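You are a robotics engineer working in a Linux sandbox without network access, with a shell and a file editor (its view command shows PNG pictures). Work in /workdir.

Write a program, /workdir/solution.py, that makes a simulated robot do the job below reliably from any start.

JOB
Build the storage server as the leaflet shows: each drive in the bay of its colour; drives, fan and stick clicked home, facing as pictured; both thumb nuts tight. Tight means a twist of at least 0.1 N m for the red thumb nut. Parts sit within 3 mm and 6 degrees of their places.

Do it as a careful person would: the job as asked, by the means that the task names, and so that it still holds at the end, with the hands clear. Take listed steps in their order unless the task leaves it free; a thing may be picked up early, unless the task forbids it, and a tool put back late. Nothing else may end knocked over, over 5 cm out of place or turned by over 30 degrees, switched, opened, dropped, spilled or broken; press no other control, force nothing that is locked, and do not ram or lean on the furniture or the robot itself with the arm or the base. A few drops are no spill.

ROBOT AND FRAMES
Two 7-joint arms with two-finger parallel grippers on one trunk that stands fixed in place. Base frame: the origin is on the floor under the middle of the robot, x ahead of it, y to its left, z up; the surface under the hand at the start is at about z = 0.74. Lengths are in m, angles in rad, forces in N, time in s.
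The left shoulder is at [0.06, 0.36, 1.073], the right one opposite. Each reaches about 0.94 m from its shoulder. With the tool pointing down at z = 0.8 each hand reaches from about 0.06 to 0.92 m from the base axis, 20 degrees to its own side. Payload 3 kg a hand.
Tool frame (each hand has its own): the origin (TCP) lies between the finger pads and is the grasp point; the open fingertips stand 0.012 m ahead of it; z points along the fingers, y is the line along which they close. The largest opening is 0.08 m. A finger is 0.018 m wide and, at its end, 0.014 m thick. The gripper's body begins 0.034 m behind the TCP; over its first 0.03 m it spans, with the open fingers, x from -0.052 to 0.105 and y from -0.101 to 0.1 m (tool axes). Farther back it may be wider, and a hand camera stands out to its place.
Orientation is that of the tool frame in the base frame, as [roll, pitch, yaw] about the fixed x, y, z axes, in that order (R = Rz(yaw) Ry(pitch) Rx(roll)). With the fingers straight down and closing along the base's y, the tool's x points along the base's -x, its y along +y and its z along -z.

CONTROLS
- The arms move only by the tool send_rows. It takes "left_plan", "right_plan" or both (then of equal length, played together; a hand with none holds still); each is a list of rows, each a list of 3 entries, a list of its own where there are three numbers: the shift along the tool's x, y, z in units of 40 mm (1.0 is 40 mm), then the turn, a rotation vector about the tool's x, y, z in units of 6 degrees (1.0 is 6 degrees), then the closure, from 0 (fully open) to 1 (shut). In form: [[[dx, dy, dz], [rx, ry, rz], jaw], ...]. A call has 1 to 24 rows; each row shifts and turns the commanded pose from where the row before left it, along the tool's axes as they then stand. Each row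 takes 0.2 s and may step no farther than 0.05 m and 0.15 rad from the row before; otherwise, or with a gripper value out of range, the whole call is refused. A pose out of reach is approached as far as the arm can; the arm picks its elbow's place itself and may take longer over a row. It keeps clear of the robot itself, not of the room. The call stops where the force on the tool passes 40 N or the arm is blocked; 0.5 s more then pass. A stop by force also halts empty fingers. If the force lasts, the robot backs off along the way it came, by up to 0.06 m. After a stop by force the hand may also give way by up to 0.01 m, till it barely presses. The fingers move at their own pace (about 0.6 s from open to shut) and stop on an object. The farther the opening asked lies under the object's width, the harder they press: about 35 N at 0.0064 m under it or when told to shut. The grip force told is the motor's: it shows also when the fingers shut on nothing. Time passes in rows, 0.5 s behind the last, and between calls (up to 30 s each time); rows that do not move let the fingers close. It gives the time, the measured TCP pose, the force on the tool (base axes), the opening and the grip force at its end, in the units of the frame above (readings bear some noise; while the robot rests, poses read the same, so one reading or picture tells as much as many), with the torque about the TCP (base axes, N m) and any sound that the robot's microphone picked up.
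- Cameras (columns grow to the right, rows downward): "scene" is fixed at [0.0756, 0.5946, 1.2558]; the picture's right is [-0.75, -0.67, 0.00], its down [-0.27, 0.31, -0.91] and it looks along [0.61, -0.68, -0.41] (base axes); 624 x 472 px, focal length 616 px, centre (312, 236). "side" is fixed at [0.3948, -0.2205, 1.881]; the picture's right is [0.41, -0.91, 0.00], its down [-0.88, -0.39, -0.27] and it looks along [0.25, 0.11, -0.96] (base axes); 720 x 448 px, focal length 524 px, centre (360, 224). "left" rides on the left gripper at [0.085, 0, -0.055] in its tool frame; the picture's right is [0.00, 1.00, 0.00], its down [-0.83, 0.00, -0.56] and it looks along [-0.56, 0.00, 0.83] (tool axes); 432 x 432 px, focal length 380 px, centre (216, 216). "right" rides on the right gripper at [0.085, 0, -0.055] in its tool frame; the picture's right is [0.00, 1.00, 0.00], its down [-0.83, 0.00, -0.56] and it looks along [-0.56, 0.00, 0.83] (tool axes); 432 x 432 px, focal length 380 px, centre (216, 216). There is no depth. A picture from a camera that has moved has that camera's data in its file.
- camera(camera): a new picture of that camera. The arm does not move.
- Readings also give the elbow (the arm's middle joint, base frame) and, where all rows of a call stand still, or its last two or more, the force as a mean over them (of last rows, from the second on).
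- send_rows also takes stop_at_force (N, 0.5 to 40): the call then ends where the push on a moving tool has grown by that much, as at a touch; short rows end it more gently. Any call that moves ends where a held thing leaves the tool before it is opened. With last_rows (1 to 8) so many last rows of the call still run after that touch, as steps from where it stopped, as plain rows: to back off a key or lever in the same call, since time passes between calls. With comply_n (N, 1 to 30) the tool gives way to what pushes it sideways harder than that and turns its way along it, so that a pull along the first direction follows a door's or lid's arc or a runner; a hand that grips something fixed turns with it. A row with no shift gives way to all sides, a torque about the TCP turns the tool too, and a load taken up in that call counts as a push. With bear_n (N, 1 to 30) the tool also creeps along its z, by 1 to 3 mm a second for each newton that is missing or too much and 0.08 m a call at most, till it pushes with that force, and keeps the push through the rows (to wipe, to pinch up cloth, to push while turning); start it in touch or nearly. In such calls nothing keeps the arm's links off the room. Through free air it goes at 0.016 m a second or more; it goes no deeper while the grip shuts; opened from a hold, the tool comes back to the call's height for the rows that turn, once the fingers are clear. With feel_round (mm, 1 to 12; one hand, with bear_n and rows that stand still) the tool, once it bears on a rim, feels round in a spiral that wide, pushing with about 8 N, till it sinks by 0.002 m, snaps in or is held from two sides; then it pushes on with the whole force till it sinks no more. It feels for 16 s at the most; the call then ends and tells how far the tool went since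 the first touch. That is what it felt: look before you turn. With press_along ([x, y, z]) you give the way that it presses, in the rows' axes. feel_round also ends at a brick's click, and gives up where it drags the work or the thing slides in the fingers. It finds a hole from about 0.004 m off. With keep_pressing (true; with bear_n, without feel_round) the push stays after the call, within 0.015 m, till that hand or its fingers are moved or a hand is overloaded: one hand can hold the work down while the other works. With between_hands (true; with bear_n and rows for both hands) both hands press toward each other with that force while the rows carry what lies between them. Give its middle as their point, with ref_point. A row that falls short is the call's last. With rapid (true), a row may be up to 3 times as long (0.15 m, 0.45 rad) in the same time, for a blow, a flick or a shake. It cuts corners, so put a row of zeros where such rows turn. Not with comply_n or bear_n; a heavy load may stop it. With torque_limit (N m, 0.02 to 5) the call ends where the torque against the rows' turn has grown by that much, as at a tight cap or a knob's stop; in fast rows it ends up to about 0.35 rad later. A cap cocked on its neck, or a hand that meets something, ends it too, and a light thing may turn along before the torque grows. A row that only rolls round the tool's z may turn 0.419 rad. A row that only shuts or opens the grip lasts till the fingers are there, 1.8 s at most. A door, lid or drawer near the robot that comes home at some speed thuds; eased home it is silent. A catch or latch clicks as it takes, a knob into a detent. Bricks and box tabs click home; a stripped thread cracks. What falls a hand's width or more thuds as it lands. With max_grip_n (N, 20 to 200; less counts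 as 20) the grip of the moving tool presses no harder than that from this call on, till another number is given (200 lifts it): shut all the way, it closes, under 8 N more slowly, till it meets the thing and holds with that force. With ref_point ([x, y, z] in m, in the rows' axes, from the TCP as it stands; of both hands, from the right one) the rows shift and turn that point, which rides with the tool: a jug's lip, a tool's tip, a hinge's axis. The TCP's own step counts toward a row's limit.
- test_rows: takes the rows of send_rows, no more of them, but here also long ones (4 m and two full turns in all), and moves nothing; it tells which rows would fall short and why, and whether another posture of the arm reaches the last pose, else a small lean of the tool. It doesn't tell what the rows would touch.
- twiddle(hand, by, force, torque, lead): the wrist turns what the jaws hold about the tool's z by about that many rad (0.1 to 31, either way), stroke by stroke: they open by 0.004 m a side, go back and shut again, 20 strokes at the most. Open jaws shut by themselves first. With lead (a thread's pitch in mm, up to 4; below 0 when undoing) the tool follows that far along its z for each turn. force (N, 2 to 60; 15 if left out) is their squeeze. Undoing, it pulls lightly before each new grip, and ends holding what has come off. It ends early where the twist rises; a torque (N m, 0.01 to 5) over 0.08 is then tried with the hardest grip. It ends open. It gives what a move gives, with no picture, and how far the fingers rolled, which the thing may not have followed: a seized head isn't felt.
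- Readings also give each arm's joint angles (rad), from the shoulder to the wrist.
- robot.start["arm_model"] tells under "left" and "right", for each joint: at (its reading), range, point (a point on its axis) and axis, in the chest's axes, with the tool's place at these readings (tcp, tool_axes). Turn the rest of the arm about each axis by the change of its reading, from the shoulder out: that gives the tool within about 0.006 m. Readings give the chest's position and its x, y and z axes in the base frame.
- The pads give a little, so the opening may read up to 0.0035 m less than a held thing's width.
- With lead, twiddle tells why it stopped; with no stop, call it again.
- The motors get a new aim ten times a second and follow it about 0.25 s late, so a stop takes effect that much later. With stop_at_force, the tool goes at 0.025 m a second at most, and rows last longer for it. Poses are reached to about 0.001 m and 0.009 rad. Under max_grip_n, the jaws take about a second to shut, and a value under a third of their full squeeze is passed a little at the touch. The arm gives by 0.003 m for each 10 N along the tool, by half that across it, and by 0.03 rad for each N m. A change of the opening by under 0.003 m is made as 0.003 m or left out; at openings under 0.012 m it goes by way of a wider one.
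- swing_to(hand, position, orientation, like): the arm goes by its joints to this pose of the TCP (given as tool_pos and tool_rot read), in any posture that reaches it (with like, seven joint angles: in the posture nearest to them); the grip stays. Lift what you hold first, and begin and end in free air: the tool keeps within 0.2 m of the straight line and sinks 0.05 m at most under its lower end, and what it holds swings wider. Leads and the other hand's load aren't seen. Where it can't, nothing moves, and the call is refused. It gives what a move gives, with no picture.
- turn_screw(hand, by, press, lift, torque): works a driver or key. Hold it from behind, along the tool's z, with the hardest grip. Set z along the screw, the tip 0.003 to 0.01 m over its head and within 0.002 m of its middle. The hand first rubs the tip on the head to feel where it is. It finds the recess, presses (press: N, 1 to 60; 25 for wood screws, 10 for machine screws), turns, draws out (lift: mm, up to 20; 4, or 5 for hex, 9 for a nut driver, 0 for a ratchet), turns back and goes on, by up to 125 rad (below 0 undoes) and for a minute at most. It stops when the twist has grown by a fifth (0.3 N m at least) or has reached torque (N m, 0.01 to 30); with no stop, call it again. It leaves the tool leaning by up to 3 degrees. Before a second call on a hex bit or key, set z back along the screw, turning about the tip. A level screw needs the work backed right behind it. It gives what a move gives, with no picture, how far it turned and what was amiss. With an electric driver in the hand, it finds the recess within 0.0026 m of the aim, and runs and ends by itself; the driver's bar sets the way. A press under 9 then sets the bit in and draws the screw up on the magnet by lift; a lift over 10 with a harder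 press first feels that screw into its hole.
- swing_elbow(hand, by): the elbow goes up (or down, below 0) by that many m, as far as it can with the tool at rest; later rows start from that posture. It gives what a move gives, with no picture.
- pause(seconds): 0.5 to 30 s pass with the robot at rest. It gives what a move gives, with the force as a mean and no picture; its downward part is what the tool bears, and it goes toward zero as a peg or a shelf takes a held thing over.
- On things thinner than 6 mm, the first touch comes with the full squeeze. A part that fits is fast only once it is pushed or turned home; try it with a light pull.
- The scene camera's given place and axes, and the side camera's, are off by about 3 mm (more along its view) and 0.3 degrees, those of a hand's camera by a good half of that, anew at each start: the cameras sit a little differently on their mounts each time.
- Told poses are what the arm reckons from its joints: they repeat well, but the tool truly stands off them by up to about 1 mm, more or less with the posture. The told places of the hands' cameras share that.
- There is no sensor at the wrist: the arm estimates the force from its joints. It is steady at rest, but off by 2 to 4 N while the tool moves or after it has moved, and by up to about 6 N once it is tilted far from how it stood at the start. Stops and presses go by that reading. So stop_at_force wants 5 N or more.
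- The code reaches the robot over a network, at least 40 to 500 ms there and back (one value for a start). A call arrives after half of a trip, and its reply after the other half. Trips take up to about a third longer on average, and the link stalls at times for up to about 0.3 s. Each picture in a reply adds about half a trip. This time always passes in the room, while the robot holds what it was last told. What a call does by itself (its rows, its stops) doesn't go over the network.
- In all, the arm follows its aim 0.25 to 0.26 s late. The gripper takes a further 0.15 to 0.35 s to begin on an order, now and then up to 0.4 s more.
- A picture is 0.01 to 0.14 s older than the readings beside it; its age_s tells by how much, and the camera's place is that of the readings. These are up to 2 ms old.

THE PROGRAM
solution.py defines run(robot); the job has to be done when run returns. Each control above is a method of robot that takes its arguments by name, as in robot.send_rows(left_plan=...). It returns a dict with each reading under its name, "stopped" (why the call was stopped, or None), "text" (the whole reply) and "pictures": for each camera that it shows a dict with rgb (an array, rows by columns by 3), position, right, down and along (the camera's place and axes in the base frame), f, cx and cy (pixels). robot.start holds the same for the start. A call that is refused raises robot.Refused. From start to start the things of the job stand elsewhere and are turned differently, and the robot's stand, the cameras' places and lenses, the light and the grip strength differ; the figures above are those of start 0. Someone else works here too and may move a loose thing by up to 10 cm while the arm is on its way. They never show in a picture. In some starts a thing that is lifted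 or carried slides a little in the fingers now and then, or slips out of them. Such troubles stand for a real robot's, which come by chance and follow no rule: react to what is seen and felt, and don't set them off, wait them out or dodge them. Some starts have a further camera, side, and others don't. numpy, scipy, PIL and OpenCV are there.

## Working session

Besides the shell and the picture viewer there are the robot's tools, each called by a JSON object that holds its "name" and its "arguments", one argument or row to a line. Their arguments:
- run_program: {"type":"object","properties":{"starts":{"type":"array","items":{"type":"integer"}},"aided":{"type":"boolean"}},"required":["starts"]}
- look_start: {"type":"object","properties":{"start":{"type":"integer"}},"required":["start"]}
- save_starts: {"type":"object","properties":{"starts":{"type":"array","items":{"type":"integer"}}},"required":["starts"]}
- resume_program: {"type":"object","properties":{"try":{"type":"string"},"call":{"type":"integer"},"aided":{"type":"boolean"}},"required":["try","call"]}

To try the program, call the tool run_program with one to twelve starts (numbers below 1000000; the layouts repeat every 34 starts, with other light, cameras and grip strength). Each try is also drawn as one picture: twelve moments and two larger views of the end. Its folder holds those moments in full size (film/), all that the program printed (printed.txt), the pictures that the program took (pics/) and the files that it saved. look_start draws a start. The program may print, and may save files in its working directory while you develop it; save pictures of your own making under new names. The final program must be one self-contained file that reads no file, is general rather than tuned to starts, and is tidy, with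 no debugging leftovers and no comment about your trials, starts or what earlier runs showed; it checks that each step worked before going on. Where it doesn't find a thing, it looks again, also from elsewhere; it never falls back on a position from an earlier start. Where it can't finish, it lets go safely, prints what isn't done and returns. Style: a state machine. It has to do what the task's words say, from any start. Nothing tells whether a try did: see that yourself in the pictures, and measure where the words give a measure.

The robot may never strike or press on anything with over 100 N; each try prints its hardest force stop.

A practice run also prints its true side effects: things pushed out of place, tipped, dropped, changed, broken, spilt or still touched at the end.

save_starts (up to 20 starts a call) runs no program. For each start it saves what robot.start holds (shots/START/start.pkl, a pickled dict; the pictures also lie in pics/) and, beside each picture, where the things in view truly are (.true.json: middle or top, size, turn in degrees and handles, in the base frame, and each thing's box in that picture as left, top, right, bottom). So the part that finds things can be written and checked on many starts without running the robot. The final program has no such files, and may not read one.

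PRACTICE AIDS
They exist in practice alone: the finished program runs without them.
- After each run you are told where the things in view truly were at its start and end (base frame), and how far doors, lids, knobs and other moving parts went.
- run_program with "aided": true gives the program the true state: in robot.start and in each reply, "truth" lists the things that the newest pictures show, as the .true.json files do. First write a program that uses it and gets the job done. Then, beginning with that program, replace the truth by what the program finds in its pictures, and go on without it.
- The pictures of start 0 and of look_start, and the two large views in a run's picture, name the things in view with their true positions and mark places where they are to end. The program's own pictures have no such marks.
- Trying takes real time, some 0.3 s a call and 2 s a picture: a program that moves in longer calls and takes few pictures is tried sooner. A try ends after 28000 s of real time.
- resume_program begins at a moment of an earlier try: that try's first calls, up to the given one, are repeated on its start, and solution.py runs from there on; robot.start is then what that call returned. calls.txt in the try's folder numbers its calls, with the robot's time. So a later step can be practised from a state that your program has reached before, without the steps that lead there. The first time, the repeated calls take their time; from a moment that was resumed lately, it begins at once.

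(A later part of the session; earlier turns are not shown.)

```bash
cd /workdir && cat src/e_world.py
```

```text
# ---------------------------------------------------------------- how the things lie and are held

def loose(width):
    """The least opening that frees a thing of this width."""
    return min(max(width + 4 * MM, 13 * MM), FULL_OPENING)


class Grip:
    """The tool's pose in a thing's frame, with the width between the jaws.

    To reach farther the hand may come rolled; the thing then swings into line as it is lifted.
    To get into a corner it may come and go along its fingers."""

    def __init__(self, pose, width, cost=0.0, roll=0.0, along_fingers=False):
        self.pose, self.width, self.cost, self.roll, self.along_fingers = pose, width, cost, roll, along_fingers
        self.approach = pose @ turn(x=roll)
        self.snug = width > FULL_OPENING - MM
        self.straight = pose[2, 2] < -np.cos(4 * DEG)
        self.release = loose(width + 0.03 * abs(roll)) if width else 0.0

    def way_out(self, pose):
        """The way up from a thing in this pose: along the fingers, or the steepest one along the gripped faces."""
        _, closing, fingers = (pose @ self.pose)[:3, :3].T
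        return -fingers if self.along_fingers else unit(UP - closing[2] * closing)


def pinches(points, closing, approach, width, tilts, cost=0.0, rolls=(0,)):
    """Grips at points in mm. They close along one direction and come along another, tilted about the first."""
    grips = []
    for point, tilt, roll, sign in itertools.product(points, tilts, rolls, (1, -1)):
        y = sign * np.array(closing, float)
        z = place(turn(*np.multiply(closing, tilt * DEG)), approach)
        grips.append(Grip(frame(np.multiply(point, MM), np.transpose([np.cross(y, z), y, z])), width * MM, cost + abs(tilt) / 40, roll * DEG))
    return grips


def rim_pinches(closing, half, heights, inset, width):
    """Grips on the faces of an upright plate, all round its rim."""
    along, (low, high) = np.cross(UP, closing), heights
    sides = [(side * along, [side * (half - inset) * along + z * UP for z in np.linspace(low + 10, high - 10, 4)]) for side in (1, -1)]
    ends = [(way, [side * (half - 10) * along + z * UP for side in (-1, 0, 1)]) for way, z in ((UP, high - inset), (-UP, low + inset))]
    return [grip for outward, points in sides + ends for grip in pinches(points, closing, -outward, width, TILTS, 1)]


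def flat_pinches(width, thickness, heights, tilts=(0, 15, -15, 30, -30)):
    """Grips across a plate that lies on either face, with the fingertips just over what it lies on."""
    return [grip for side, z, tilt in itertools.product((1, -1), heights, tilts)
            for grip in pinches([(side * (0.9 - thickness / 2 + 12 * np.cos(tilt * DEG) + 9.3 * abs(np.sin(tilt * DEG))), 0, z)], Y, -side * X, width, [tilt])]


def lying(shape, up):
    """The pose at the base's axis in which the thing rests on the bench with this direction of its own upward."""
    side = np.cross(up, UP)
    tipped = turn(*(side * np.pi / 2 if side.any() else [np.pi * (up[2] < 0), 0, 0]))
    corners = shape.solid.at(tipped).corners().reshape(-1, 3)
    middle = (corners.min(0) + corners.max(0)) / 2
    return shift(-middle[0], -middle[1], BENCH_Z - corners[:, 2].min()) @ tipped


PLATE = 4 * MM
FACING = -90 * DEG
HALF_TURN = [np.eye(4), turn(z=np.pi)]
ANY_TURN = [turn(z=k * 15 * DEG) for k in range(24)]
FAN_TURNS = [shift(z=0.04) @ turn(x=k * np.pi / 2) @ shift(z=-0.04) for k in range(4)]
NUT_FLIP = shift(z=0.015) @ turn(x=np.pi)
TILTS = (0, 15, -15, 30, -30, 45, -45)


class Thing:
    """A thing on the bench. Its pose is kept relative to its carrier: a hand, the chassis or nothing.

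    Its rescues are further grips, for when it has fallen. A small thing has a poise, which tells how it tips when let go."""

    def __init__(self, name, shape, rests=(), yaws=(), alike=(np.eye(4),), grips=(), rescues=(), turns=(np.eye(4),), presses=(),
                 sure=0.6, stands=True, poise=None):
        self.name, self.shape, self.yaws, self.alike = name, shape, yaws, alike
        self.presses, self.sure, self.stands, self.poise = presses, sure, stands, poise
        self.rests = [lying(shape, up) for up in rests]
        self.upright = lying(shape, UP)
        self.grips, self.rescues = ([Grip(spin @ grip.pose, grip.width, grip.cost, grip.roll) for grip in group if self.takes(grip) for spin in turns]
                                    for group in (grips, rescues))
        if poise:
            self.rescues = [Grip(grip.pose, grip.width, grip.cost + 0.5, along_fingers=True) for grip in self.grips + self.rescues]
        self.carrier, self.local, self.play = None, turn(z=FACING), np.zeros(3)
        self.origin = self.seat = None
        self.lost, self.fallen, self.searches = True, False, 0

    def takes(self, grip):
        """Whether the hand is clear of the thing itself in this grip."""
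        solid = self.shape.solid.at(inverse(grip.approach))
        return PALM.gap(solid) > 3 * MM and finger_boxes(max(grip.release, grip.width + 4 * MM)).gap(solid) > MM

    @property
    def pose(self):
        return self.local if self.carrier is None else self.carrier.pose @ self.local

    @property
    def solid(self):
        return self.shape.solid.at(self.pose)

    def put(self, pose, carrier=None):
        self.carrier, self.lost = carrier, False
        self.local = pose if carrier is None else inverse(carrier.pose) @ pose


def make_fixtures():
    quarters = FACING + np.arange(4) * np.pi / 2
    return [Thing("bench", bench_shape(), yaws=FACING + np.arange(-6, 6.1, 0.5) * DEG),
            Thing("leaflet", leaflet_shape(), yaws=FACING + np.arange(-25, 26) * DEG, sure=0.4),
            Thing("rack", rack_shape(), yaws=quarters, sure=0.55),
            Thing("panel rack", panel_rack_shape(), yaws=quarters[:2], alike=HALF_TURN)]


def make_chassis():
    bays = [grip for x in BAYS.values() for z, tilts in ((58, [0]), (60, TILTS[1:3]), (61, TILTS[3:5]))
            for grip in pinches([(x, 0, z)], Y, -UP, 77.2, tilts, abs(x) / 60)]
    chassis = Thing("chassis", chassis_shape(), [UP], grips=bays, sure=0.55)
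    chassis.grips += pinches([(FAN_X + 14.4, y, 45) for y in (-28, 28)], X, -UP, 3, TILTS[1:5])
    return chassis


def make_drive(colour):
    across = flat_pinches(70, 15, (22, 40, 62, 86), TILTS) + pinches([(0, 0, 22)], Y, UP, 70, TILTS, 1)
    return Thing(f"{colour} drive", drive_shape(colour), [UP, X, -X, Y, -Y], sure=0.52,
                 grips=pinches([(0, 0, 86)], Y, -UP, 70, TILTS), rescues=across + rim_pinches(X, 35, (10, 100), 8, 15),
                 presses=pinches([(0, 0, 112)], Y, -UP, 0, TILTS[:5]))


def make_fan():
    edges = [grip for side in (1, -1) for x, tilts in ((10.5, [0]), (12, TILTS[1:3]), (14, TILTS[3:5]))
             for z in (40, 31, 49)[:3 if any(tilts) else 1] for grip in pinches([(side * x, 0, z)], Y, -side * X, 80, tilts, abs(z - 40) / 20)]
    deep = pinches([(0, 0, 68)], X, -UP, 25, TILTS[:3]) + pinches([(0, 0, 74)], X, -UP, 25, [0], 0.5)
    shallow = [grip for y in (26, -26) for z, tilts in ((84, [0]), (86, TILTS[1:3])) for grip in pinches([(0, y, z)], X, -UP, 25, tilts, 0.3)]
    corners = [grip for side in (1, -1) for grip in pinches([(0, side * 38, 78)], X, -UP, 25, (-side * 27, -side * 36, -side * 45), 1.5)]
    return Thing("fan", fan_shape(), [X, UP, -X], alike=FAN_TURNS, sure=0.65,
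                 grips=edges + deep + shallow + corners, turns=FAN_TURNS,
                 presses=pinches([(0, 0, 92)], Y, -UP, 0, [0]) + pinches([(0, 0, 95)], X, -UP, 0, TILTS[1:5]))


def make_filter():
    return Thing("dust filter", filter_shape(), [UP, X], alike=HALF_TURN, sure=0.45, stands=False,
                 grips=pinches([(0, 24, 90), (0, -24, 90)], X, -UP, 6, TILTS),
                 rescues=flat_pinches(80, 6, (20, 40)) + rim_pinches(X, 40, (0, 96), 3, 6),
                 presses=pinches([(0, 0, 108)], X, -UP, 0, [0]) + pinches([(0, 0, 108)], Y, -UP, 0, [0]))


def make_panel():
    return Thing("side panel", panel_shape(), [Y], alike=HALF_TURN, sure=0.3, stands=False,
                 grips=pinches([(72, 0, 96), (-72, 0, 96)], Y, -UP, 3, TILTS[:5]),
                 presses=pinches([(0, 0, 114)], Y, -UP, 0, [0]))


def make_lid():
    tilts = (*TILTS[:5], 38, -38)
    return Thing("lid", lid_shape(Shape("grey")), [UP], yaws=np.arange(0, 180, 3) * DEG, alike=HALF_TURN, sure=0.55,
                 grips=pinches([(0, 0, 22)], Y, -UP, 16, tilts) + pinches([(22, 0, 22), (-22, 0, 22)], Y, -UP, 16, tilts, 1)
                 + pinches([(x, 0, 26) for x in (-22, 0, 22)], Y, -UP, 16, tilts, 3, rolls=(14, -14)))


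def make_nut():
    upright = [grip for z, tilt in ((13.5, 0), (15.7, 15), (16.2, 23), (16.7, 30), (16.7, 36))
               for grip in pinches([(0, 0, z)], Y, -UP, 17.6, {tilt, -tilt})]
    slanted = [grip for side in (1, -1) for z, tilts in ((15.7, (45, 63)), (7.5, [90]), (-0.7, (135, 153)))
               for grip in pinches([(side * 7.6, 0, z)], Y, -UP, 17.6, np.multiply(side, tilts), 1.5)]
    by_its_ends = [grip for side in (1, -1) for grip in pinches([(side * 7.5, 0, 7.5)], UP, -side * X, 15, [0], 3)]
    return Thing("thumb nut", nut_shape(), [UP, X, -UP], alike=ANY_TURN, sure=0.65, poise=nut_poise,
                 grips=upright + slanted, rescues=by_its_ends + pinches([(0, 0, -0.7)], Y, UP, 17.6, TILTS[:3], 5), turns=ANY_TURN[:12])


def nut_poise(pose):
    """Let go in this pose, a nut tips upright (1), onto its side (0), onto its cap (-1) or any way (-2)."""
    up = pose[2, 2]
    return up if up > 0.85 or abs(up) < 0.4 or up < -0.95 else -2


def make_stick():
    flat = [grip for side in (1, -1) for grip in pinches([(0, side * 11.6, 35)], X, -UP, 18, (-side * 45, -side * 50), 1)]
    quarter, endwise = turn(z=np.pi / 2), shift(z=0.021) @ turn(x=np.pi / 2)
    lying_grips = [(quarter, 18, 9, 27), (np.eye(4), 9, 18, 27), (quarter @ endwise, 42, 9, 0), (endwise, 42, 18, 0)]
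    return Thing("boot stick", stick_shape(), [UP, Y, X], alike=HALF_TURN, sure=0.25, stands=False, poise=stick_poise,
                 grips=pinches([(0, 0, 35)], X, -UP, 18, (0, 15, -15, 33, -33, 45, -45)) + flat,
                 rescues=[Grip(way @ grip.pose, grip.width, grip.cost) for way, width, thickness, z in lying_grips
                          for grip in flat_pinches(width, thickness, [z], (0, 15, -15, 25, -25, 45, -45))],
                 presses=pinches([(0, 1, 57)], X, -UP, 0, [33]) + pinches([(0, -1, 57)], X, -UP, 0, [-33]))


def stick_poise(pose):
    """Let go in this pose, the stick tips flat (1), stays on its edge (0) or goes any way (-2)."""
    flat = abs(pose[2, 1])
    return flat if abs(pose[2, 2]) < 0.2 and not 0.2 < flat < 0.7 else -2


# ---------------------------------------------------------------- what is known of the bench

FAIR_SHARE = 0.2


class World:
    """Both arms and all things, kept up to date from the hands' cameras."""

    def __init__(self, link):
        self.link = link
        self.arms = [Arm(link, side) for side in SIDES]
        self.bench, self.leaflet, self.rack, self.panel_rack = self.fixtures = make_fixtures()
        self.chassis, self.fan, self.filter, self.lid, self.stick = make_chassis(), make_fan(), make_filter(), make_lid(), make_stick()
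        self.drives = [make_drive(colour) for colour in BAYS]
        self.panels, self.nuts = [make_panel(), make_panel()], [make_nut(), make_nut()]
        self.things = [self.bench, self.leaflet, self.chassis, self.lid, self.panel_rack, *self.drives, self.filter, self.stick,
                       self.rack, *self.panels, self.fan, *self.nuts]
        self.before_nuts = [*self.drives, self.fan, self.filter, *self.panels, self.lid]
        self.parts = [*self.before_nuts, *self.nuts, self.stick]

    def other(self, arm):
        return self.arms[arm is self.arms[0]]

    def load(self, arm):
        return next((thing for thing in self.things if thing.carrier is arm), None)

    def known(self, without):
        return [thing for thing in self.things if not thing.lost and thing not in without]

    def solids(self, *without):
        return Boxes.joined(thing.solid for thing in self.known(without))

    def opaques(self, *without):
        beyond = [] if self.bench.lost or self.bench in without else [BEYOND_BENCH.at(self.bench.pose)]
        return Boxes.joined(beyond + [thing.shape.opaque.at(thing.pose) for thing in self.known(without)])

    def merge_lid(self):
        """From now on the lid, which hides most of the chassis, is seen as a part of it."""
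        self.chassis.shape, self.lid.shape.opaque = server_shape(), Boxes()

    def picture(self, arm):
        picture = self.link.call("camera", camera=arm.side)["pictures"][arm.side]
        arm.exact = camera_pose(picture) @ inverse(CAMERA)
        if arm.camera_offset is None:
            fingers = View(picture, CAMERA, Boxes())
            found, _ = fit(finger_shape(arm.gap), np.eye(4), [fingers], Boxes(), CAMERA, [1.5 * MM, 1.5 * MM, 3 * MM] + [0.01 * DEG] * 3)
            arm.camera_offset = shift(*-found[:3, 3])
        blockers = Boxes.joined([finger_boxes(arm.gap).grown(MM).at(arm.pose), self.other(arm).body()])
        return View(picture, arm.pose @ arm.camera_offset @ CAMERA, blockers)

    def guesses(self, thing, views, depths):
        """Groups of poses at which to look for the thing. The first is where it is expected; one that slipped may be back or home."""
        home = [self.chassis.pose @ thing.seat] if thing.lost and thing.seat is not None else []
        yield [] if thing.origin is None else [self.supported(thing, thing.origin), *home]
        taken = Boxes.joined([self.solids(thing, *self.fixtures).grown(4 * MM), self.opaques(thing, self.rack, self.panel_rack)])

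        def vacant(poses):
            return [pose for pose in poses if taken.clear_of(thing.shape.middle(pose))]

        if thing in self.panels and not self.panel_rack.lost:
            yield vacant(self.panel_slots())
        levels = [0] + [top - BENCH_Z for _, top in self.plates(thing) if thing.fallen and top > BENCH_Z + 0.01]
        for level, rest in itertools.product(levels, thing.rests if thing.shape.colour != "any" else ()):
            poses = colour_guesses(thing.shape, raised(rest, level), views, taken, depths)
            poses = vacant(self.supported(thing, pose) for pose in poses if abs(self.footing(thing, pose)) < 7 * MM)
            for spin in ANY_TURN[::2] if thing in self.nuts and abs(rest[2, 2]) < 0.5 else ANY_TURN[:1]:
                yield [thing.shape.middle(pose) @ spin @ inverse(thing.shape.middle(pose)) @ pose for pose in poses]
        if len(thing.yaws):
            yield vacant(outline_guesses(thing.shape, thing.yaws, views, depths))

    def panel_slots(self):
        return [self.panel_rack.pose @ shift(0, y * MM, PLATE) for y in PANEL_SLOTS]

    def plates(self, thing):
        """The flat parts on which this thing could lie, each with the height of its top."""
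        bases = [base for base in self.known([thing]) if base in (self.rack, self.panel_rack, self.chassis, self.lid)]
        plates = [base.solid.part(0) for base in bases if thing not in (*self.fixtures, self.chassis)]
        return [(plate, plate.centre[0, 2] + plate.half[0, 2]) for plate in plates]

    def footing(self, thing, pose):
        """How far the thing has to rise to rest on the bench or on the plates under it."""
        corners = thing.shape.solid.at(pose).corners().reshape(-1, 3)
        feet = corners + (corners.mean(0) - corners) * [0.3, 0.3, 0]
        floor = np.full(len(feet), BENCH_Z + PLATE * (self.rack.lost and thing in (*self.drives, self.filter, self.stick)))
        for plate, top in self.plates(thing):
            over = (plate.distance(feet * [1, 1, 0] + plate.centre * UP) == 0) & (feet[:, 2] > top - 7 * MM)
            floor = np.maximum(floor, top * over)
        return (floor - feet[:, 2]).max()

    def supported(self, thing, pose, views=()):
        """The pose, set on what is under it if it is nearly there: along the line of sight, or else upright."""
        if thing is self.bench:
            return shift(*pose[:2, 3], BENCH_Z) @ turn(z=heading(pose))
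        rise = self.footing(thing, pose)
        way = unit(views[0].eye - thing.shape.middle(pose)[:3, 3]) if len(views) == 1 else UP
        return shift(*rise * way / max(way[2], 0.5)) @ pose if abs(rise) < 7 * MM and (square(pose) or not thing.fallen or thing in self.nuts) else pose

    def locate(self, thing, views):
        """Finds the thing in the pictures, where it was or anywhere else. Returns whether it did.

        The first good match counts, or the best of all for a nut or a thing that has fallen. After vain searches a fair one will do."""
        if thing in self.panels and not thing.lost and self.chassis.solid.gap(thing.solid) < 0:
            return True
        thing.origin = thing.origin if thing.lost else thing.pose
        others = self.opaques(thing)
        depths = [view.open_depth(others) for view in views]
        twins = Boxes.joined(twin.solid for twin in self.known([thing]) if twin.name == thing.name)
        pose, mark = None, thing.sure * (1 - 0.07 * min(thing.searches, 3))
        for rank, guesses in enumerate(self.guesses(thing, views, depths)):
            match = best_fit(thing.shape, guesses, views, others, depths, rank == 0, thing.fallen)
            if match[1] > mark and twins.clear_of(thing.shape.middle(match[0])) and (pose is None or thing.fallen or apart(match[0], pose)[0] < 0.025):
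                pose, mark = match[0], match[1] + 0.03 * (rank == 0)
            if pose is not None and not thing.fallen and thing not in self.nuts:
                break
        if thing in self.parts and len(views) > (1 if thing.fallen else 4) and (pose is None or thing.fallen and not thing.poise):
            guesses = tumbled_guesses(thing.shape, views, depths, [(other.shape, other.pose) for other in self.known([thing])], others)
            match = best_fit(thing.shape, guesses, views, others, depths, False, True)
            if match[1] > mark + 0.02 and Boxes.joined([twins, others]).clear_of(thing.shape.middle(match[0])):
                pose, thing.fallen = match[0], True
        if pose is None:
            thing.lost, thing.searches = True, thing.searches + 1
            return False
        if thing is not self.chassis:
            pose = self.supported(thing, pose, views)
        if thing in self.panels and not self.panel_rack.lost:
            self.refine(self.panel_rack, views)
            pose = next((slot for slot in self.panel_slots() if apart(slot, pose)[0] < 0.025), pose)
        if thing is self.fan and abs(pose[2, 0]) < 0.5:
            ends = [pose @ spin for spin in HALF_TURN]
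            pose = max(ends, key=lambda end: likeness(thing.shape, end, views, depths) + 0.08 * end[:3, 0] @ thing.pose[:3, 0])
        if thing in self.nuts:
            ends = sorted((pose, pose @ NUT_FLIP), key=lambda end: end[:3, 2] @ thing.pose[:3, 2] < -0.5)
            pose = max(ends, key=lambda end: hole_match(end, views, others))
            pose = pose @ turn(z=heading(inverse(pose) @ thing.pose))
        likes = sorted((pose @ spin for spin in thing.alike), key=lambda like: apart(like, thing.pose)[1])
        thing.put(max(likes, key=lambda like: blade_match(like, views, others)) if thing is self.fan else likes[0])
        return True

    def refine(self, thing, views, distance=1.5 * MM):
        """Corrects a resting thing's pose by a little. Returns the share of its edges that were found."""
        shape = thing.shape
        pose, share = fit(shape, self.supported(thing, thing.pose), views, self.opaques(thing), shape.middle(thing.pose), shape.doubt(distance))
        if share > FAIR_SHARE:
            thing.put(pose if thing is self.chassis else self.supported(thing, pose, views))
        return share

    def gauge(self, thing, views):
        """Measures how a thing sits in the hand, as it was gripped or slid. Returns the share of its edges that were found."""
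        arm, others = thing.carrier, self.opaques(thing)
        if thing in self.panels or all(others.hit(view.eye, thing.pose[None, :3, 3] - view.eye)[0] < 1 for view in views):
            return 0.0
        plays = [thing.play, (6 * MM, 6 * MM, 8 * DEG)]
        firm, slid = (fit(thing.shape, thing.pose, views, others, arm.pose, [x, 0.3 * MM, z, 0.3 * DEG, swivel, 0.4 * DEG]) for x, z, swivel in plays)
        pose, share = slid if slid[1] > max(firm[1] + 0.1, thing.sure) else firm
        thing.put(pose, arm)
        thing.play = np.minimum(thing.play, [0.3 * MM, 0.1 * MM, 0.3 * DEG])
        return share
```

```bash
cd /workdir && cat tmp/st.py; PYTHONPATH=$PYTHONPATH:. python tmp/st.py 2>&1 | tail -45 | cut -c1-200; sed -n '/^CARRY boot/,/PROBE/p' runs/051_start1102/log.txt | cut -c1-220
```

```text
import glob,re,sys
for f in sorted(glob.glob('runs/04[4-9]*/log.txt')+glob.glob('runs/05*/log.txt')):
    L=open(f).read().split('\n')
    idx=[i for i,l in enumerate(L) if l.startswith('INSERT boot')]
    if not idx: continue
    i=idx[0]
    g=[l for l in L[i-8:i] if 'gauge boot' in l]; pl=[l for l in L[:i] if 'plan boot' in l][-1]
    pic=[l for l in L[i-8:i] if 'picture' in l][-1].split()[0]
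    z=re.search(r'p\[(.*?)\]',L[i+1])[1].split()[2]
    fr=re.search(r'first touch: (\[.*?\])',L[i+2])
    print(f[5:18],pic,len(idx),re.search(r'seat (\w)',pl)[1],re.search(r'l(\d+\.\d)\) goal',pl)[1],re.sub(r'\(.*? l',' l',g[-1].split('stick')[1])[:52],'z',z,fr[1] if fr else '', 'click' if 'click' in ' '.join(L[i:i+4]) else '')
045_start1093 #442 1 l 33.5  0.56   l0.9) d[-0.1 -1.7 -0.8][-1.3  0.2 -0.1] 0.1s z 68.6  
046_start1099 #328 1 l 32.4  0.56   l0.8) d[-0.2 -0.8 -0.3][-0.9  0.2 -0. ] 0.1s z 67.7  
046_start1100 #328 1 l 30.9  0.55   l0.4) d[ 0.2 -0.4 -0.1][-0.9 -0.2  0.1] 0.1s z 68.  
046_start1101 #337 1 l 32.3  0.57   l0.8) d[-0.1 -0.8 -0.2][-1.2  0.1 -0. ] 0.2s z 69.  
046_start1103 #386 1 l 31.1  0.54   l1.6) d[0.1 0.  0.4][-1.4  0.1  0. ] 0.1s z 67.8  
046_start1105 #347 1 l 31.4  0.61   l0.7) d[-0.1 -1.  -0.4][-1.1  0.2 -0. ] 0.1s z 69.1 [-0.0009, 0.0009, -0.0014] 
046_start1107 #328 1 l 31.7  0.63   l0.0) d[0.1 0.2 0.2][-0.7 -0.1 -0. ] 0.1s z 68.9  
046_start1109 #336 1 l 33.1  0.56   l0.0) d[-0.1 -1.5 -1. ][-0.4  0.1  0. ] 0.1s z 70.9 [0.0012, -0.0002, -0.0045] 
048_start1102 #314 1 l 33.8  0.49   l0.7) d[-0.4 -0.4  0.3][-1.2 -0.1  0. ] 0.1s z 72.5 [0.0005, 0.0, -0.0028] 
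048_start1108 #333 1 l 32.7  0.53   l1.4) d[-0.2 -0.9 -0. ][-1.5  0.3 -0. ] 0.1s z 68.4  
048_start1110 #359 1 l 34.2  0.51   l1.7) d[0.1 0.2 0.8][-1.9  0.2 -0.1] 0.1s z 69.2 [-0.0013, 0.0017, -0.0025] 
048_start1112 #340 1 l 29.9  0.6   l0.5) d[ 0.1 -0.3  0.1][-1.4 -0.1  0. ] 0.1s z 68.1  
048_start1114 #339 4 l 32.2  0.57   l1.4) d[-0.2 -1.4 -0.5][-1.2  0.3 -0.1] 0.1s z 71.3 [-0.0047, 0.0017, -0.0039] 
048_start1115 #355 1 l 33.9  0.63   l0.0) d[-0.  -1.5 -0.7][-1.  0.  0.] 0.1s z 68.6  
048_start1116 #490 1 l 31.5  0.57   l2.6) d[-0.1 -2.7 -0.8][-2.5  0.   0. ] 0.1s z 71.2 [-0.0053, 0.001, -0.0038] 
048_start1117 #383 1 l 34.4  0.55   l0.8) d[ 0.2 -1.3 -0.5][-1.3 -0.2 -0.1] 0.1s z 68.9  
048_start1118 #341 1 l 34.9  0.49   l4.1) d[-0.1 -3.8 -0.7][-4.5  0.  -0.1] 0.1s z 68.3  
CARRY boot stick
   #178 t512 l 24  p[737.6  97.   68.9] F[ 1.7 -1.6  0.8] gap18.0/34 
   #179 t518 l 24  p[678.4 -96.4 134.6] F[ 1.6 -0.9  0.1] gap18.0/34 
   #180 t520 l 10  p[ 593.4 -121.8  155.7] F[ 0.9 -1.6  0. ] gap18.0/34 
   #181 t525 l 9 {'stop_at_force': 12} p[ 526.5 -116.   120.9] F[ 1.3 -0.5  0.1] gap18.0/34 
   #182 picture left
      gauge boot stick 0.49  (527.8,-115.9,85.7 h-88.9 l0.0) d[-0.2 -0.2 -0.1][ 0.4  0.3 -0.1] 0.1s
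      refine chassis 0.58  (619.3,-29.6,0.3 h-88.9 l0.2) d[ 0.   0.8 -0.4][ 0.1 -0.  -0. ] 0.1s
   #183 t528 l 7 {'stop_at_force': 8} p[ 541.1 -116.    78.4] F[ 1.8 -0.6  0.6] gap18.0/34 
   #184 t530 l 11 {'stop_at_force': 9} p[ 542.3 -115.7   72.6] F[ 1.6 -0.8  0.5] gap18.0/34 stopped in row 9 (left hand): the force on the tool changed by as much as was asked; the commanded pose now lies on the row's li
   #185 t531 l 2  p[ 542.1 -116.    75.8] F[ 1.3 -0.7 -0.4] gap18.0/35 
   #186 picture left
PROBE 0 0 left 8.6 [0.5 0.1] [ 0.   0.9 -1. ][-1.1 -0.1  0.1] 
```

```bash
cd /workdir && cat src/d_shapes.py | sed -n 1,195p
```

```text
# ---------------------------------------------------------------- the things

def finger_shape(opening):
    """The edges of both fingers that the hand's own camera sees."""
    lines = [((9, 1.5, 9.2), (9, 14, 9.2)), ((9, 9.3, -6.1), (9, 9.3, 9.2)), ((9, 14.35, -6.1), (9, 14.35, 9.2)),
             ((9, 0, -6.1), (9, 9, -6.1)), ((9, 8.2, -6.1), (-8.4, 8.2, -6.1)), ((-8.4, 0, -6.1), (-8.4, 8, -6.1)),
             ((9, -0.1, -6.1), (9, -0.1, 0.5)), ((9, -0.1, -6.1), (2.5, -0.1, -6.1)),
             ((-8.4, -0.1, -6.1), (-2.5, -0.1, -6.1)), ((9, 16.2, -7), (10, 22.6, -18))]
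    shape = Shape()
    for ends, sign in itertools.product(lines, (-1, 1)):
        shape.line(*(np.add(ends, [0, opening / 2 / MM, 0]) * [1, sign, 1]), (0.7, 0, -0.7), "any")
    return shape


DECK = 28
BAYS = {"blue": 48, "green": 16, "yellow": -16, "red": -48}
GROOVE_Y, FAN_X, FILTER_X, POST_X, PORT = 53, 87, -85, 117, (85, -79)
POST_TOP, STUD_TOP, LID_THICKNESS = 131.8, 144, 4.4
CHASSIS_BASE = Boxes.spanning([(-129, 129), (-93, 65), (0, DECK)])
SERVER = Boxes.spanning([[(-129, 129), (-58, 58), (0, 150)], [(-45, 45), (-8, 8), (150, 161)]])


def chassis_shape():
    shape = Shape("green")
    shape.box((-130, 130), (-94.2, 65.9), (0, DECK), "light", trim=9)
    for colour, x in BAYS.items():
        shape.pocket(x, 0, (11.1, 38.6), (DECK, 62), 3.3, colour, colour)
    for sign in (-1, 1):
        shape.pocket(0, sign * GROOVE_Y, (103.4, 4.8), (DECK, 44), 2.2, "dark", "dark")
        shape.cylinder(sign * POST_X, 0, (DECK, POST_TOP), 5.4, "light")
        shape.cylinder(sign * POST_X, 0, (POST_TOP, STUD_TOP), 2.4, "light")
    shape.pocket(FAN_X, 0, (15.9, 43.5), (DECK, 44), 3, "dark", "any")
    shape.pocket(FILTER_X, 0, (6.3, 43.5), (DECK, 46), 2.6, "dark", "dark")
    shape.pocket(*PORT, (9.4, 5.65), (DECK, 37), 3.1, "any", "any")
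    return shape


def drive_shape(colour):
    """The body with its connector, its tape, its label and its board."""
    shape = Shape(colour, 0.7 * DEG)
    shape.box((-7.5, 7.5), (-35, 35), (10, 100), "light")
    shape.spots = shape.spots[(shape.spots[:, 3] > -0.5) | (shape.spots[:, 2] > 52 * MM)]
    shape.box((-5.8, 5.8), (-34.5, 34.5), (0, 10), "any")
    shape.box((-7.7, 7.7), (-35.2, -5.3), (86, 100.2), colour)
    shape.face([(0, 7.7), (-29, 29), (31, 82)], 0, 1, "any")
    shape.line((7.7, -29, 72), (7.7, 29, 72), X, colour)
    shape.add_spots(np.linspace((7.7, -26, 77), (7.7, 26, 77), 6), X, colour)
    shape.face([(-7.7, 0), (-30, 30), (11, 50)], 0, -1, "any")
    return shape


def fan_shape():
    shape = Shape("dark", 3 * DEG)
    shape.box((-12.5, 12.5), (-40, 40), (0, 80), "dark")
    shape.spots = shape.spots[shape.spots[:, 3] < 0.5]
    shape.add_spots(np.array([(12.5, y * a, 40 + z * b) for y, z in ((38, 29), (29, 38), (31, 31))
                              for a, b in itertools.product((-1, 1), repeat=2)]), (1, 0, 0), "dark")
    shape.disc((12.8, 0, 40), 13.9, "light", axis=0)
    shape.disc((-12.8, 0, 40), 13.9, "dark", axis=0, sign=-1)
    for x, y, z in itertools.product((-1, 1), repeat=3):
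        shape.disc((12.8 * x, 35.6 * y, 40 + 35.6 * z), 3, "any", axis=0, sign=x)
    return shape


def blade_match(pose, views, others):
    """How well the fan's seven blades stand as they should in this pose. They alone tell which edge is its top."""
    radius, angle = (grid.ravel() for grid in np.meshgrid(np.arange(18, 36) * MM, np.arange(84) * 2 * np.pi / 84))
    points = place(pose, np.c_[np.full(len(angle), 6 * MM), radius * np.cos(angle), 0.04 + radius * np.sin(angle)])
    match = 0.0
    for view in views:
        seen = view.shows(points, pose[:3, 0], others)
        if unit(view.eye - points.mean(0)) @ pose[:3, 0] > 0.75 and seen.mean() > 0.8:
            light = np.log(sample(view.root, view.project(points[seen])[0]).mean(1))
            match += (light - light.mean()) @ np.cos(7 * angle[seen] - 45 * DEG)
    return match


def filter_shape():
    shape = Shape("orange", 1 * DEG)
    shape.box((-3, 3), (-40, 40), (0, 96), "orange")
    shape.spots = shape.spots[np.abs(shape.spots[:, 3]) < 0.5]
    for sign in (-1, 1):
        shape.face([(-3, 3), (-33.7, 33.7), (7, 79)], 0, sign, "dark")
        shape.add_spots(np.array([(3 * sign, y, 88) for y in (-30, -10, 10, 30)]), (sign, 0, 0), "orange")
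    return shape


def panel_shape():
    shape = Shape(lean=1.2 * DEG)
    shape.box((-100, 100), (-1.5, 1.5), (0, 102), "any", clear=True)
    return shape


def lid_shape(shape, z=0):
    """Adds the lid, with its handle, holes and vents, to a shape at this height."""
    top = z + LID_THICKNESS
    shape.box((-128.6, 128.6), (-58, 58), (z, top), "grey")
    shape.box((-45.4, 45.4), (-8.1, 8.1), (top + 12, top + 24), "light", bevel=1.7)
    for sign in (-1, 1):
        shape.box(sorted((33 * sign, 45.4 * sign)), (-8.1, 8.1), (top, top + 12), "light")
        shape.disc((POST_X * sign, 0, top), 2.8, "any")
        for y in (24, 32, 40, 48):
            shape.face([(-80, 80), (sign * y - 1.5, sign * y + 1.5), (z, top + 0.1)], 2, 1, "any")
    return shape


def server_shape():
    """The chassis under its lid. Glare on the panels hides what is between them."""
    shape = lid_shape(chassis_shape(), POST_TOP)
    shape.block([(-100, 100), (-GROOVE_Y, GROOVE_Y), (DECK, 130)])
    return shape


def nut_shape():
    shape = Shape("red")
    shape.cylinder(0, 0, (0, 13.2), 8.58, "red")
    shape.block(((-7, 7), (-7, 7), (13.2, 15)), None)
    shape.disc((0, 0, 15), 7.15, "red")
    shape.disc((0, 0, 0), 2.6, "any", sign=-1)
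    for angle in np.arange(0, 360, 30) * DEG:
        outward = np.array([np.cos(angle), np.sin(angle), 0])
        shape.add_spots(8.8 * outward + np.outer([3, 10.5], UP), outward, "red")
    return shape


def hole_match(pose, views, others):
    """How well a nut's ends look as they should in this pose: the open one dark in its middle, the capped one plain."""
    circle = np.array([[np.cos(angle), np.sin(angle), 0] for angle in np.arange(8) * np.pi / 4])
    match = 0.0
    for view, (z, sign) in itertools.product(views, ((0, -1), (15, 1))):
        points, normal = place(pose, (np.r_[circle, 5 * circle] + z * UP) * MM), sign * pose[:3, 2]
        if unit(view.eye - points[0]) @ normal > 0.3 and view.shows(points, normal, others).all():
            light = sample(view.root, view.project(points)[0])[:, 0]
            match += sign * (light[:8].min() / np.median(light[8:]) - 0.9)
    return match


def stick_shape():
    shape = Shape("purple", 1.5 * DEG)
    shape.box((-6, 6), (-2.25, 2.25), (0, 12), "dull")
    shape.spots = shape.spots[:0]
    shape.box((-9, 9), (-4.5, 4.5), (12, 42), "purple", bevel=1.7)
    return shape


PANEL_SLOTS = (-24.4, 24.4)


def rack_shape():
    shape = Shape()
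    shape.box((-100, 95), (-50, 171), (0, 4), "light")
    for x in (-70.5, -23.5, 23.5, 70.5):
        shape.pocket(x, 0, (11.1, 38.6), (4, 24), 2.8, "any", "any")
    shape.pocket(-10.5, 115, (6.5, 43.5), (4, 22), 2.8, "any", "any")
    shape.pocket(54.5, 115, (15.9, 43.5), (4, 16), 2.8, "any", "any")
    shape.pocket(-70.5, 100, (9.4, 5.65), (4, 12), 2.8, "any", "any")
    return shape


def panel_rack_shape():
    shape = Shape()
    shape.box((-120.3, 120.3), (-50, 50), (0, 3), "light")
    for y in PANEL_SLOTS:
        shape.pocket(0, y, (103.8, 4.9), (3, 20), 3.2, "any", "any")
    return shape


def leaflet_shape():
    """The leaning face, with its bottom edge along x, and the room behind it."""
    shape = Shape()
    depth, height = 170, 265
    normal = unit(np.array([0, -height, depth]))
    shape.quad([(-210, 0, 3), (210, 0, 3), (210, depth, height), (-210, depth, height)], normal, "beige")
    shape.add_spots(np.linspace((-200, 8, 17), (200, 8, 17), 20), UP, "beige")
    lean = turn(x=-np.arctan2(depth, height))
    shape.solid = shape.opaque = Boxes.spanning([(-210, 210), (0.5, 120), (-60, np.hypot(depth, height))]).at(lean)
    return shape


BENCH_HALF_WIDTH, BENCH_DEPTH = 520, 600


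def bench_shape():
    """The top, with its near edge along x."""
    shape = Shape()
    shape.face([(-BENCH_HALF_WIDTH, BENCH_HALF_WIDTH), (0, BENCH_DEPTH), (0, 0)], 2, 1, "any")
    shape.edges, shape.spots = shape.edges[shape.edges[:, 1] < 0.4], shape.spots[shape.spots[:, 1] < 0.25]
    shape.solid = Boxes.spanning([(-BENCH_HALF_WIDTH, BENCH_HALF_WIDTH), (0, BENCH_DEPTH), (-60, 0)])
    return shape


BEYOND_BENCH = Boxes.spanning([[(-1500, 1500), (-900, 3), (-1, 8)], [(BENCH_HALF_WIDTH, 1500), (-900, 900), (-1, 30)],
                               [(-1500, -BENCH_HALF_WIDTH), (-900, 900), (-1, 30)]])
```

```bash
cd /workdir && for f in runs/04[5-8]*/log.txt; do if grep -q '^INSERT boot' $f; then echo "$f" | cut -c6-18; sed -n '/^INSERT boot/,$p' $f | grep -v 'refine\|gauge\|locate\|picture' | head -14 | grep -i "stop_at_force': \(9\|34\|40\)\|snap\|^PRESS\|feel" | sed -e 's/stopped in row.*line[^|]*//' | cut -c1-150; fi; done 2>&1 | head -90
```

```text
045_start1093
   #444 t1575 l 11 {'stop_at_force': 9} p[ 584.8 -213.7   68.6] F[ 0.8 -1.4  1.6] gap18.1/28 
   #445 t1579 l 17 {'stop_at_force': 34} p[ 584.6 -214.    62.8] F[-7.5  6.4 17.7] gap18.1/28 heard: snap
046_start1099
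   #330 t1230 l 11 {'stop_at_force': 9} p[ 538.4 -112.4   67.7] F[-0.6 -3.3  1. ] gap18.0/26 
   #331 t1234 l 15 {'stop_at_force': 34} p[ 537.8 -112.    62.6] F[ 1.4 -1.7 17.4] gap18.0/26 heard: snap
046_start1100
   #330 t1380 l 11 {'stop_at_force': 9} p[ 538.4 -119.    68. ] F[ 1.9 -1.6  0.1] gap18.0/34 
   #331 t1385 l 16 {'stop_at_force': 34} p[ 538.6 -119.    63.2] F[-4.1  5.1 16.7] gap18.0/34 heard: snap
046_start1101
   #339 t1262 l 11 {'stop_at_force': 9} p[ 537.  -161.6   69. ] F[-1.   0.6 -1.1] gap17.9/32 
   #340 t1266 l 16 {'stop_at_force': 34} p[ 536.9 -161.5   64.1] F[-5.1  5.8 14.6] gap17.9/32 heard: snap
046_start1103
   #388 t1322 l 11 {'stop_at_force': 9} p[ 532.5 -207.3   67.8] F[-0.8 -0.5 -1.2] gap17.9/32 
   #389 t1326 l 17 {'stop_at_force': 34} p[ 533.3 -207.4   62.4] F[-3.7  2.  14.7] gap17.9/31 heard: snap
046_start1105
   #349 t1372 l 11 {'stop_at_force': 9} p[ 583.7 -262.    69.1] F[ 0.2 -0.4  1.8] gap18.0/32 
   #350 t1377 l 2 {'bear_n': 8, 'feel_round': 5, 'press_along': [-0.5538657009919893, -0.00033915906416115936, 0.8326059513574122]} p[ 582.9 -261.3   
   #351 t1381 l 17 {'stop_at_force': 34} p[ 583.6 -262.1   62.7] F[-7.1  9.7 16.7] gap18.0/33 heard: snap
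046_start1107
   #330 t1329 l 11 {'stop_at_force': 9} p[ 535.9 -162.2   68.9] F[-1.6 -0.8  0.3] gap18.1/30 
   #331 t1333 l 16 {'stop_at_force': 34} p[ 536.2 -162.2   64.2] F[-8.6 -0.8 13.9] gap18.1/30 heard: snap
046_start1109
   #338 t1337 l 11 {'stop_at_force': 9} p[ 587.4 -160.8   70.9] F[ 0.8 -0.2  1. ] gap18.1/26 
   #339 t1345 l 2 {'bear_n': 8, 'feel_round': 5, 'press_along': [-0.5471872002694231, -0.007192050673492169, 0.836979355939213]} p[ 588.3 -161.1   66.
   #340 t1348 l 15 {'stop_at_force': 34} p[ 588.2 -161.1   65.8] F[-5.   6.9 22.6] gap17.9/26 
PRESS boot stick
   #345 t1366 l 24 {'stop_at_force': 34} p[ 589.4 -162.7   88.4] F[-1.6  3.1 30.3] gap0.0/25 
   #346 t1366 l 1 {'stop_at_force': 34} p[ 589.6 -162.8   88.3] F[-2.3  3.7 32.1] gap0.0/25 
   #347 t1369 l 12 {'stop_at_force': 40} p[ 588.1 -161.6   84.7] F[ 0.  -1.1  1.5] gap3.4/3 heard: snap | stopped in row 8 (left hand): the force on t
048_start1102
   #316 t1156 l 11 {'stop_at_force': 9} p[ 534.4 -118.4   72.5] F[-0.4 -2.5  0.7] gap17.3/31 
   #317 t1163 l 2 {'bear_n': 8, 'feel_round': 5, 'press_along': [-0.5638168555964684, -0.0062707111702686585, 0.8258760388379907]} p[ 534.9 -118.2   6
048_start1108
   #335 t1240 l 11 {'stop_at_force': 9} p[ 534.5 -211.7   68.4] F[-1.9 -0.7  0.8] gap18.0/23 
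   #336 t1244 l 16 {'stop_at_force': 34} p[ 534.  -212.3   63.5] F[-0.6  6.6 17.6] gap18.0/23 heard: snap
048_start1110
   #361 t1416 l 11 {'stop_at_force': 9} p[ 589.1 -166.1   69.2] F[ 1.2  1.6 -0.3] gap18.0/18 
   #362 t1426 l 2 {'bear_n': 8, 'feel_round': 5, 'press_along': [-0.5646424733950354, -0.007091735765309359, 0.8253051463078198]} p[ 587.8 -164.4   66
   #363 t1430 l 16 {'stop_at_force': 34} p[ 589.1 -165.8   62.4] F[-3.8  6.  18.6] gap18.0/18 heard: snap
048_start1112
   #342 t1276 l 11 {'stop_at_force': 9} p[ 538.5 -113.2   68.1] F[ 0.1  0.  -0.8] gap18.0/27 
   #343 t1280 l 17 {'stop_at_force': 34} p[ 538.6 -113.3   62.8] F[-2.1  6.6 20.4] gap18.0/27 heard: snap
048_start1114
   #341 t1304 l 11 {'stop_at_force': 9} p[ 540.3 -116.1   71.3] F[ 1.   3.3 -1.5] gap18.0/23 
   #342 t1321 l 2 {'bear_n': 8, 'feel_round': 5, 'press_along': [-0.5538657009919894, -0.0013260524067303372, 0.8326049644637407]} p[ 535.3 -114.2   6
   #347 t1336 l 11 {'stop_at_force': 9} p[ 540.  -115.6   71.3] F[ 1.3  0.5 -0.5] gap18.0/23 
   #348 t1341 l 2 {'bear_n': 8, 'feel_round': 5, 'press_along': [-0.5521993823302276, 0.008831058170132097, 0.8336653132796822]} p[ 544.2 -113.1   61.
048_start1115
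   #357 t1387 l 11 {'stop_at_force': 9} p[ 541.  -164.4   68.6] F[-0.3 -1.8  1.6] gap18.0/19 
   #358 t1391 l 16 {'stop_at_force': 34} p[ 541.  -164.6   64.3] F[ 1.  -0.9 19.1] gap18.0/19 
   #359 t1393 l 2  p[ 540.7 -164.9   63.5] F[-0.1 -1.6  1.2] gap22.0/0 heard: snap
PRESS boot stick
048_start1116
   #492 t1815 l 11 {'stop_at_force': 9} p[540.5 -70.4  71.2] F[ 0.   0.2 -2.2] gap18.0/30 
   #493 t1832 l 2 {'bear_n': 8, 'feel_round': 5, 'press_along': [-0.5704059418337221, -0.0029508661283447167, 0.8213576285089685]} p[535.2 -69.2  66.3
   #494 t1836 l 14 {'stop_at_force': 34} p[537.8 -70.1  62.3] F[-7.3  2.9 22.8] gap18.0/30 heard: snap
048_start1117
   #385 t1502 l 11 {'stop_at_force': 9} p[ 536.9 -170.3   68.9] F[ 1.9  0.2 -0.7] gap17.9/24 
   #386 t1507 l 17 {'stop_at_force': 34} p[ 536.9 -170.    66.6] F[-1.5  6.1 22.5] gap17.9/24 
PRESS boot stick
   #391 t1525 l 24 {'stop_at_force': 34} p[ 538.5 -173.    89.3] F[ 0.  -0.4  2.9] gap0.0/22 
   #392 t1528 l 12 {'stop_at_force': 40} p[ 537.6 -171.4   84.7] F[ 1.8  2.5 33. ] gap0.0/22 heard: snap
048_start1118
   #343 t1252 l 11 {'stop_at_force': 9} p[ 586.6 -215.9   68.3] F[4.9 0.7 0.9] gap17.9/28 
   #344 t1256 l 15 {'stop_at_force': 34} p[ 586.8 -216.    63.4] F[ 0.7  9.6 15.7] gap17.9/28 heard: snap
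```

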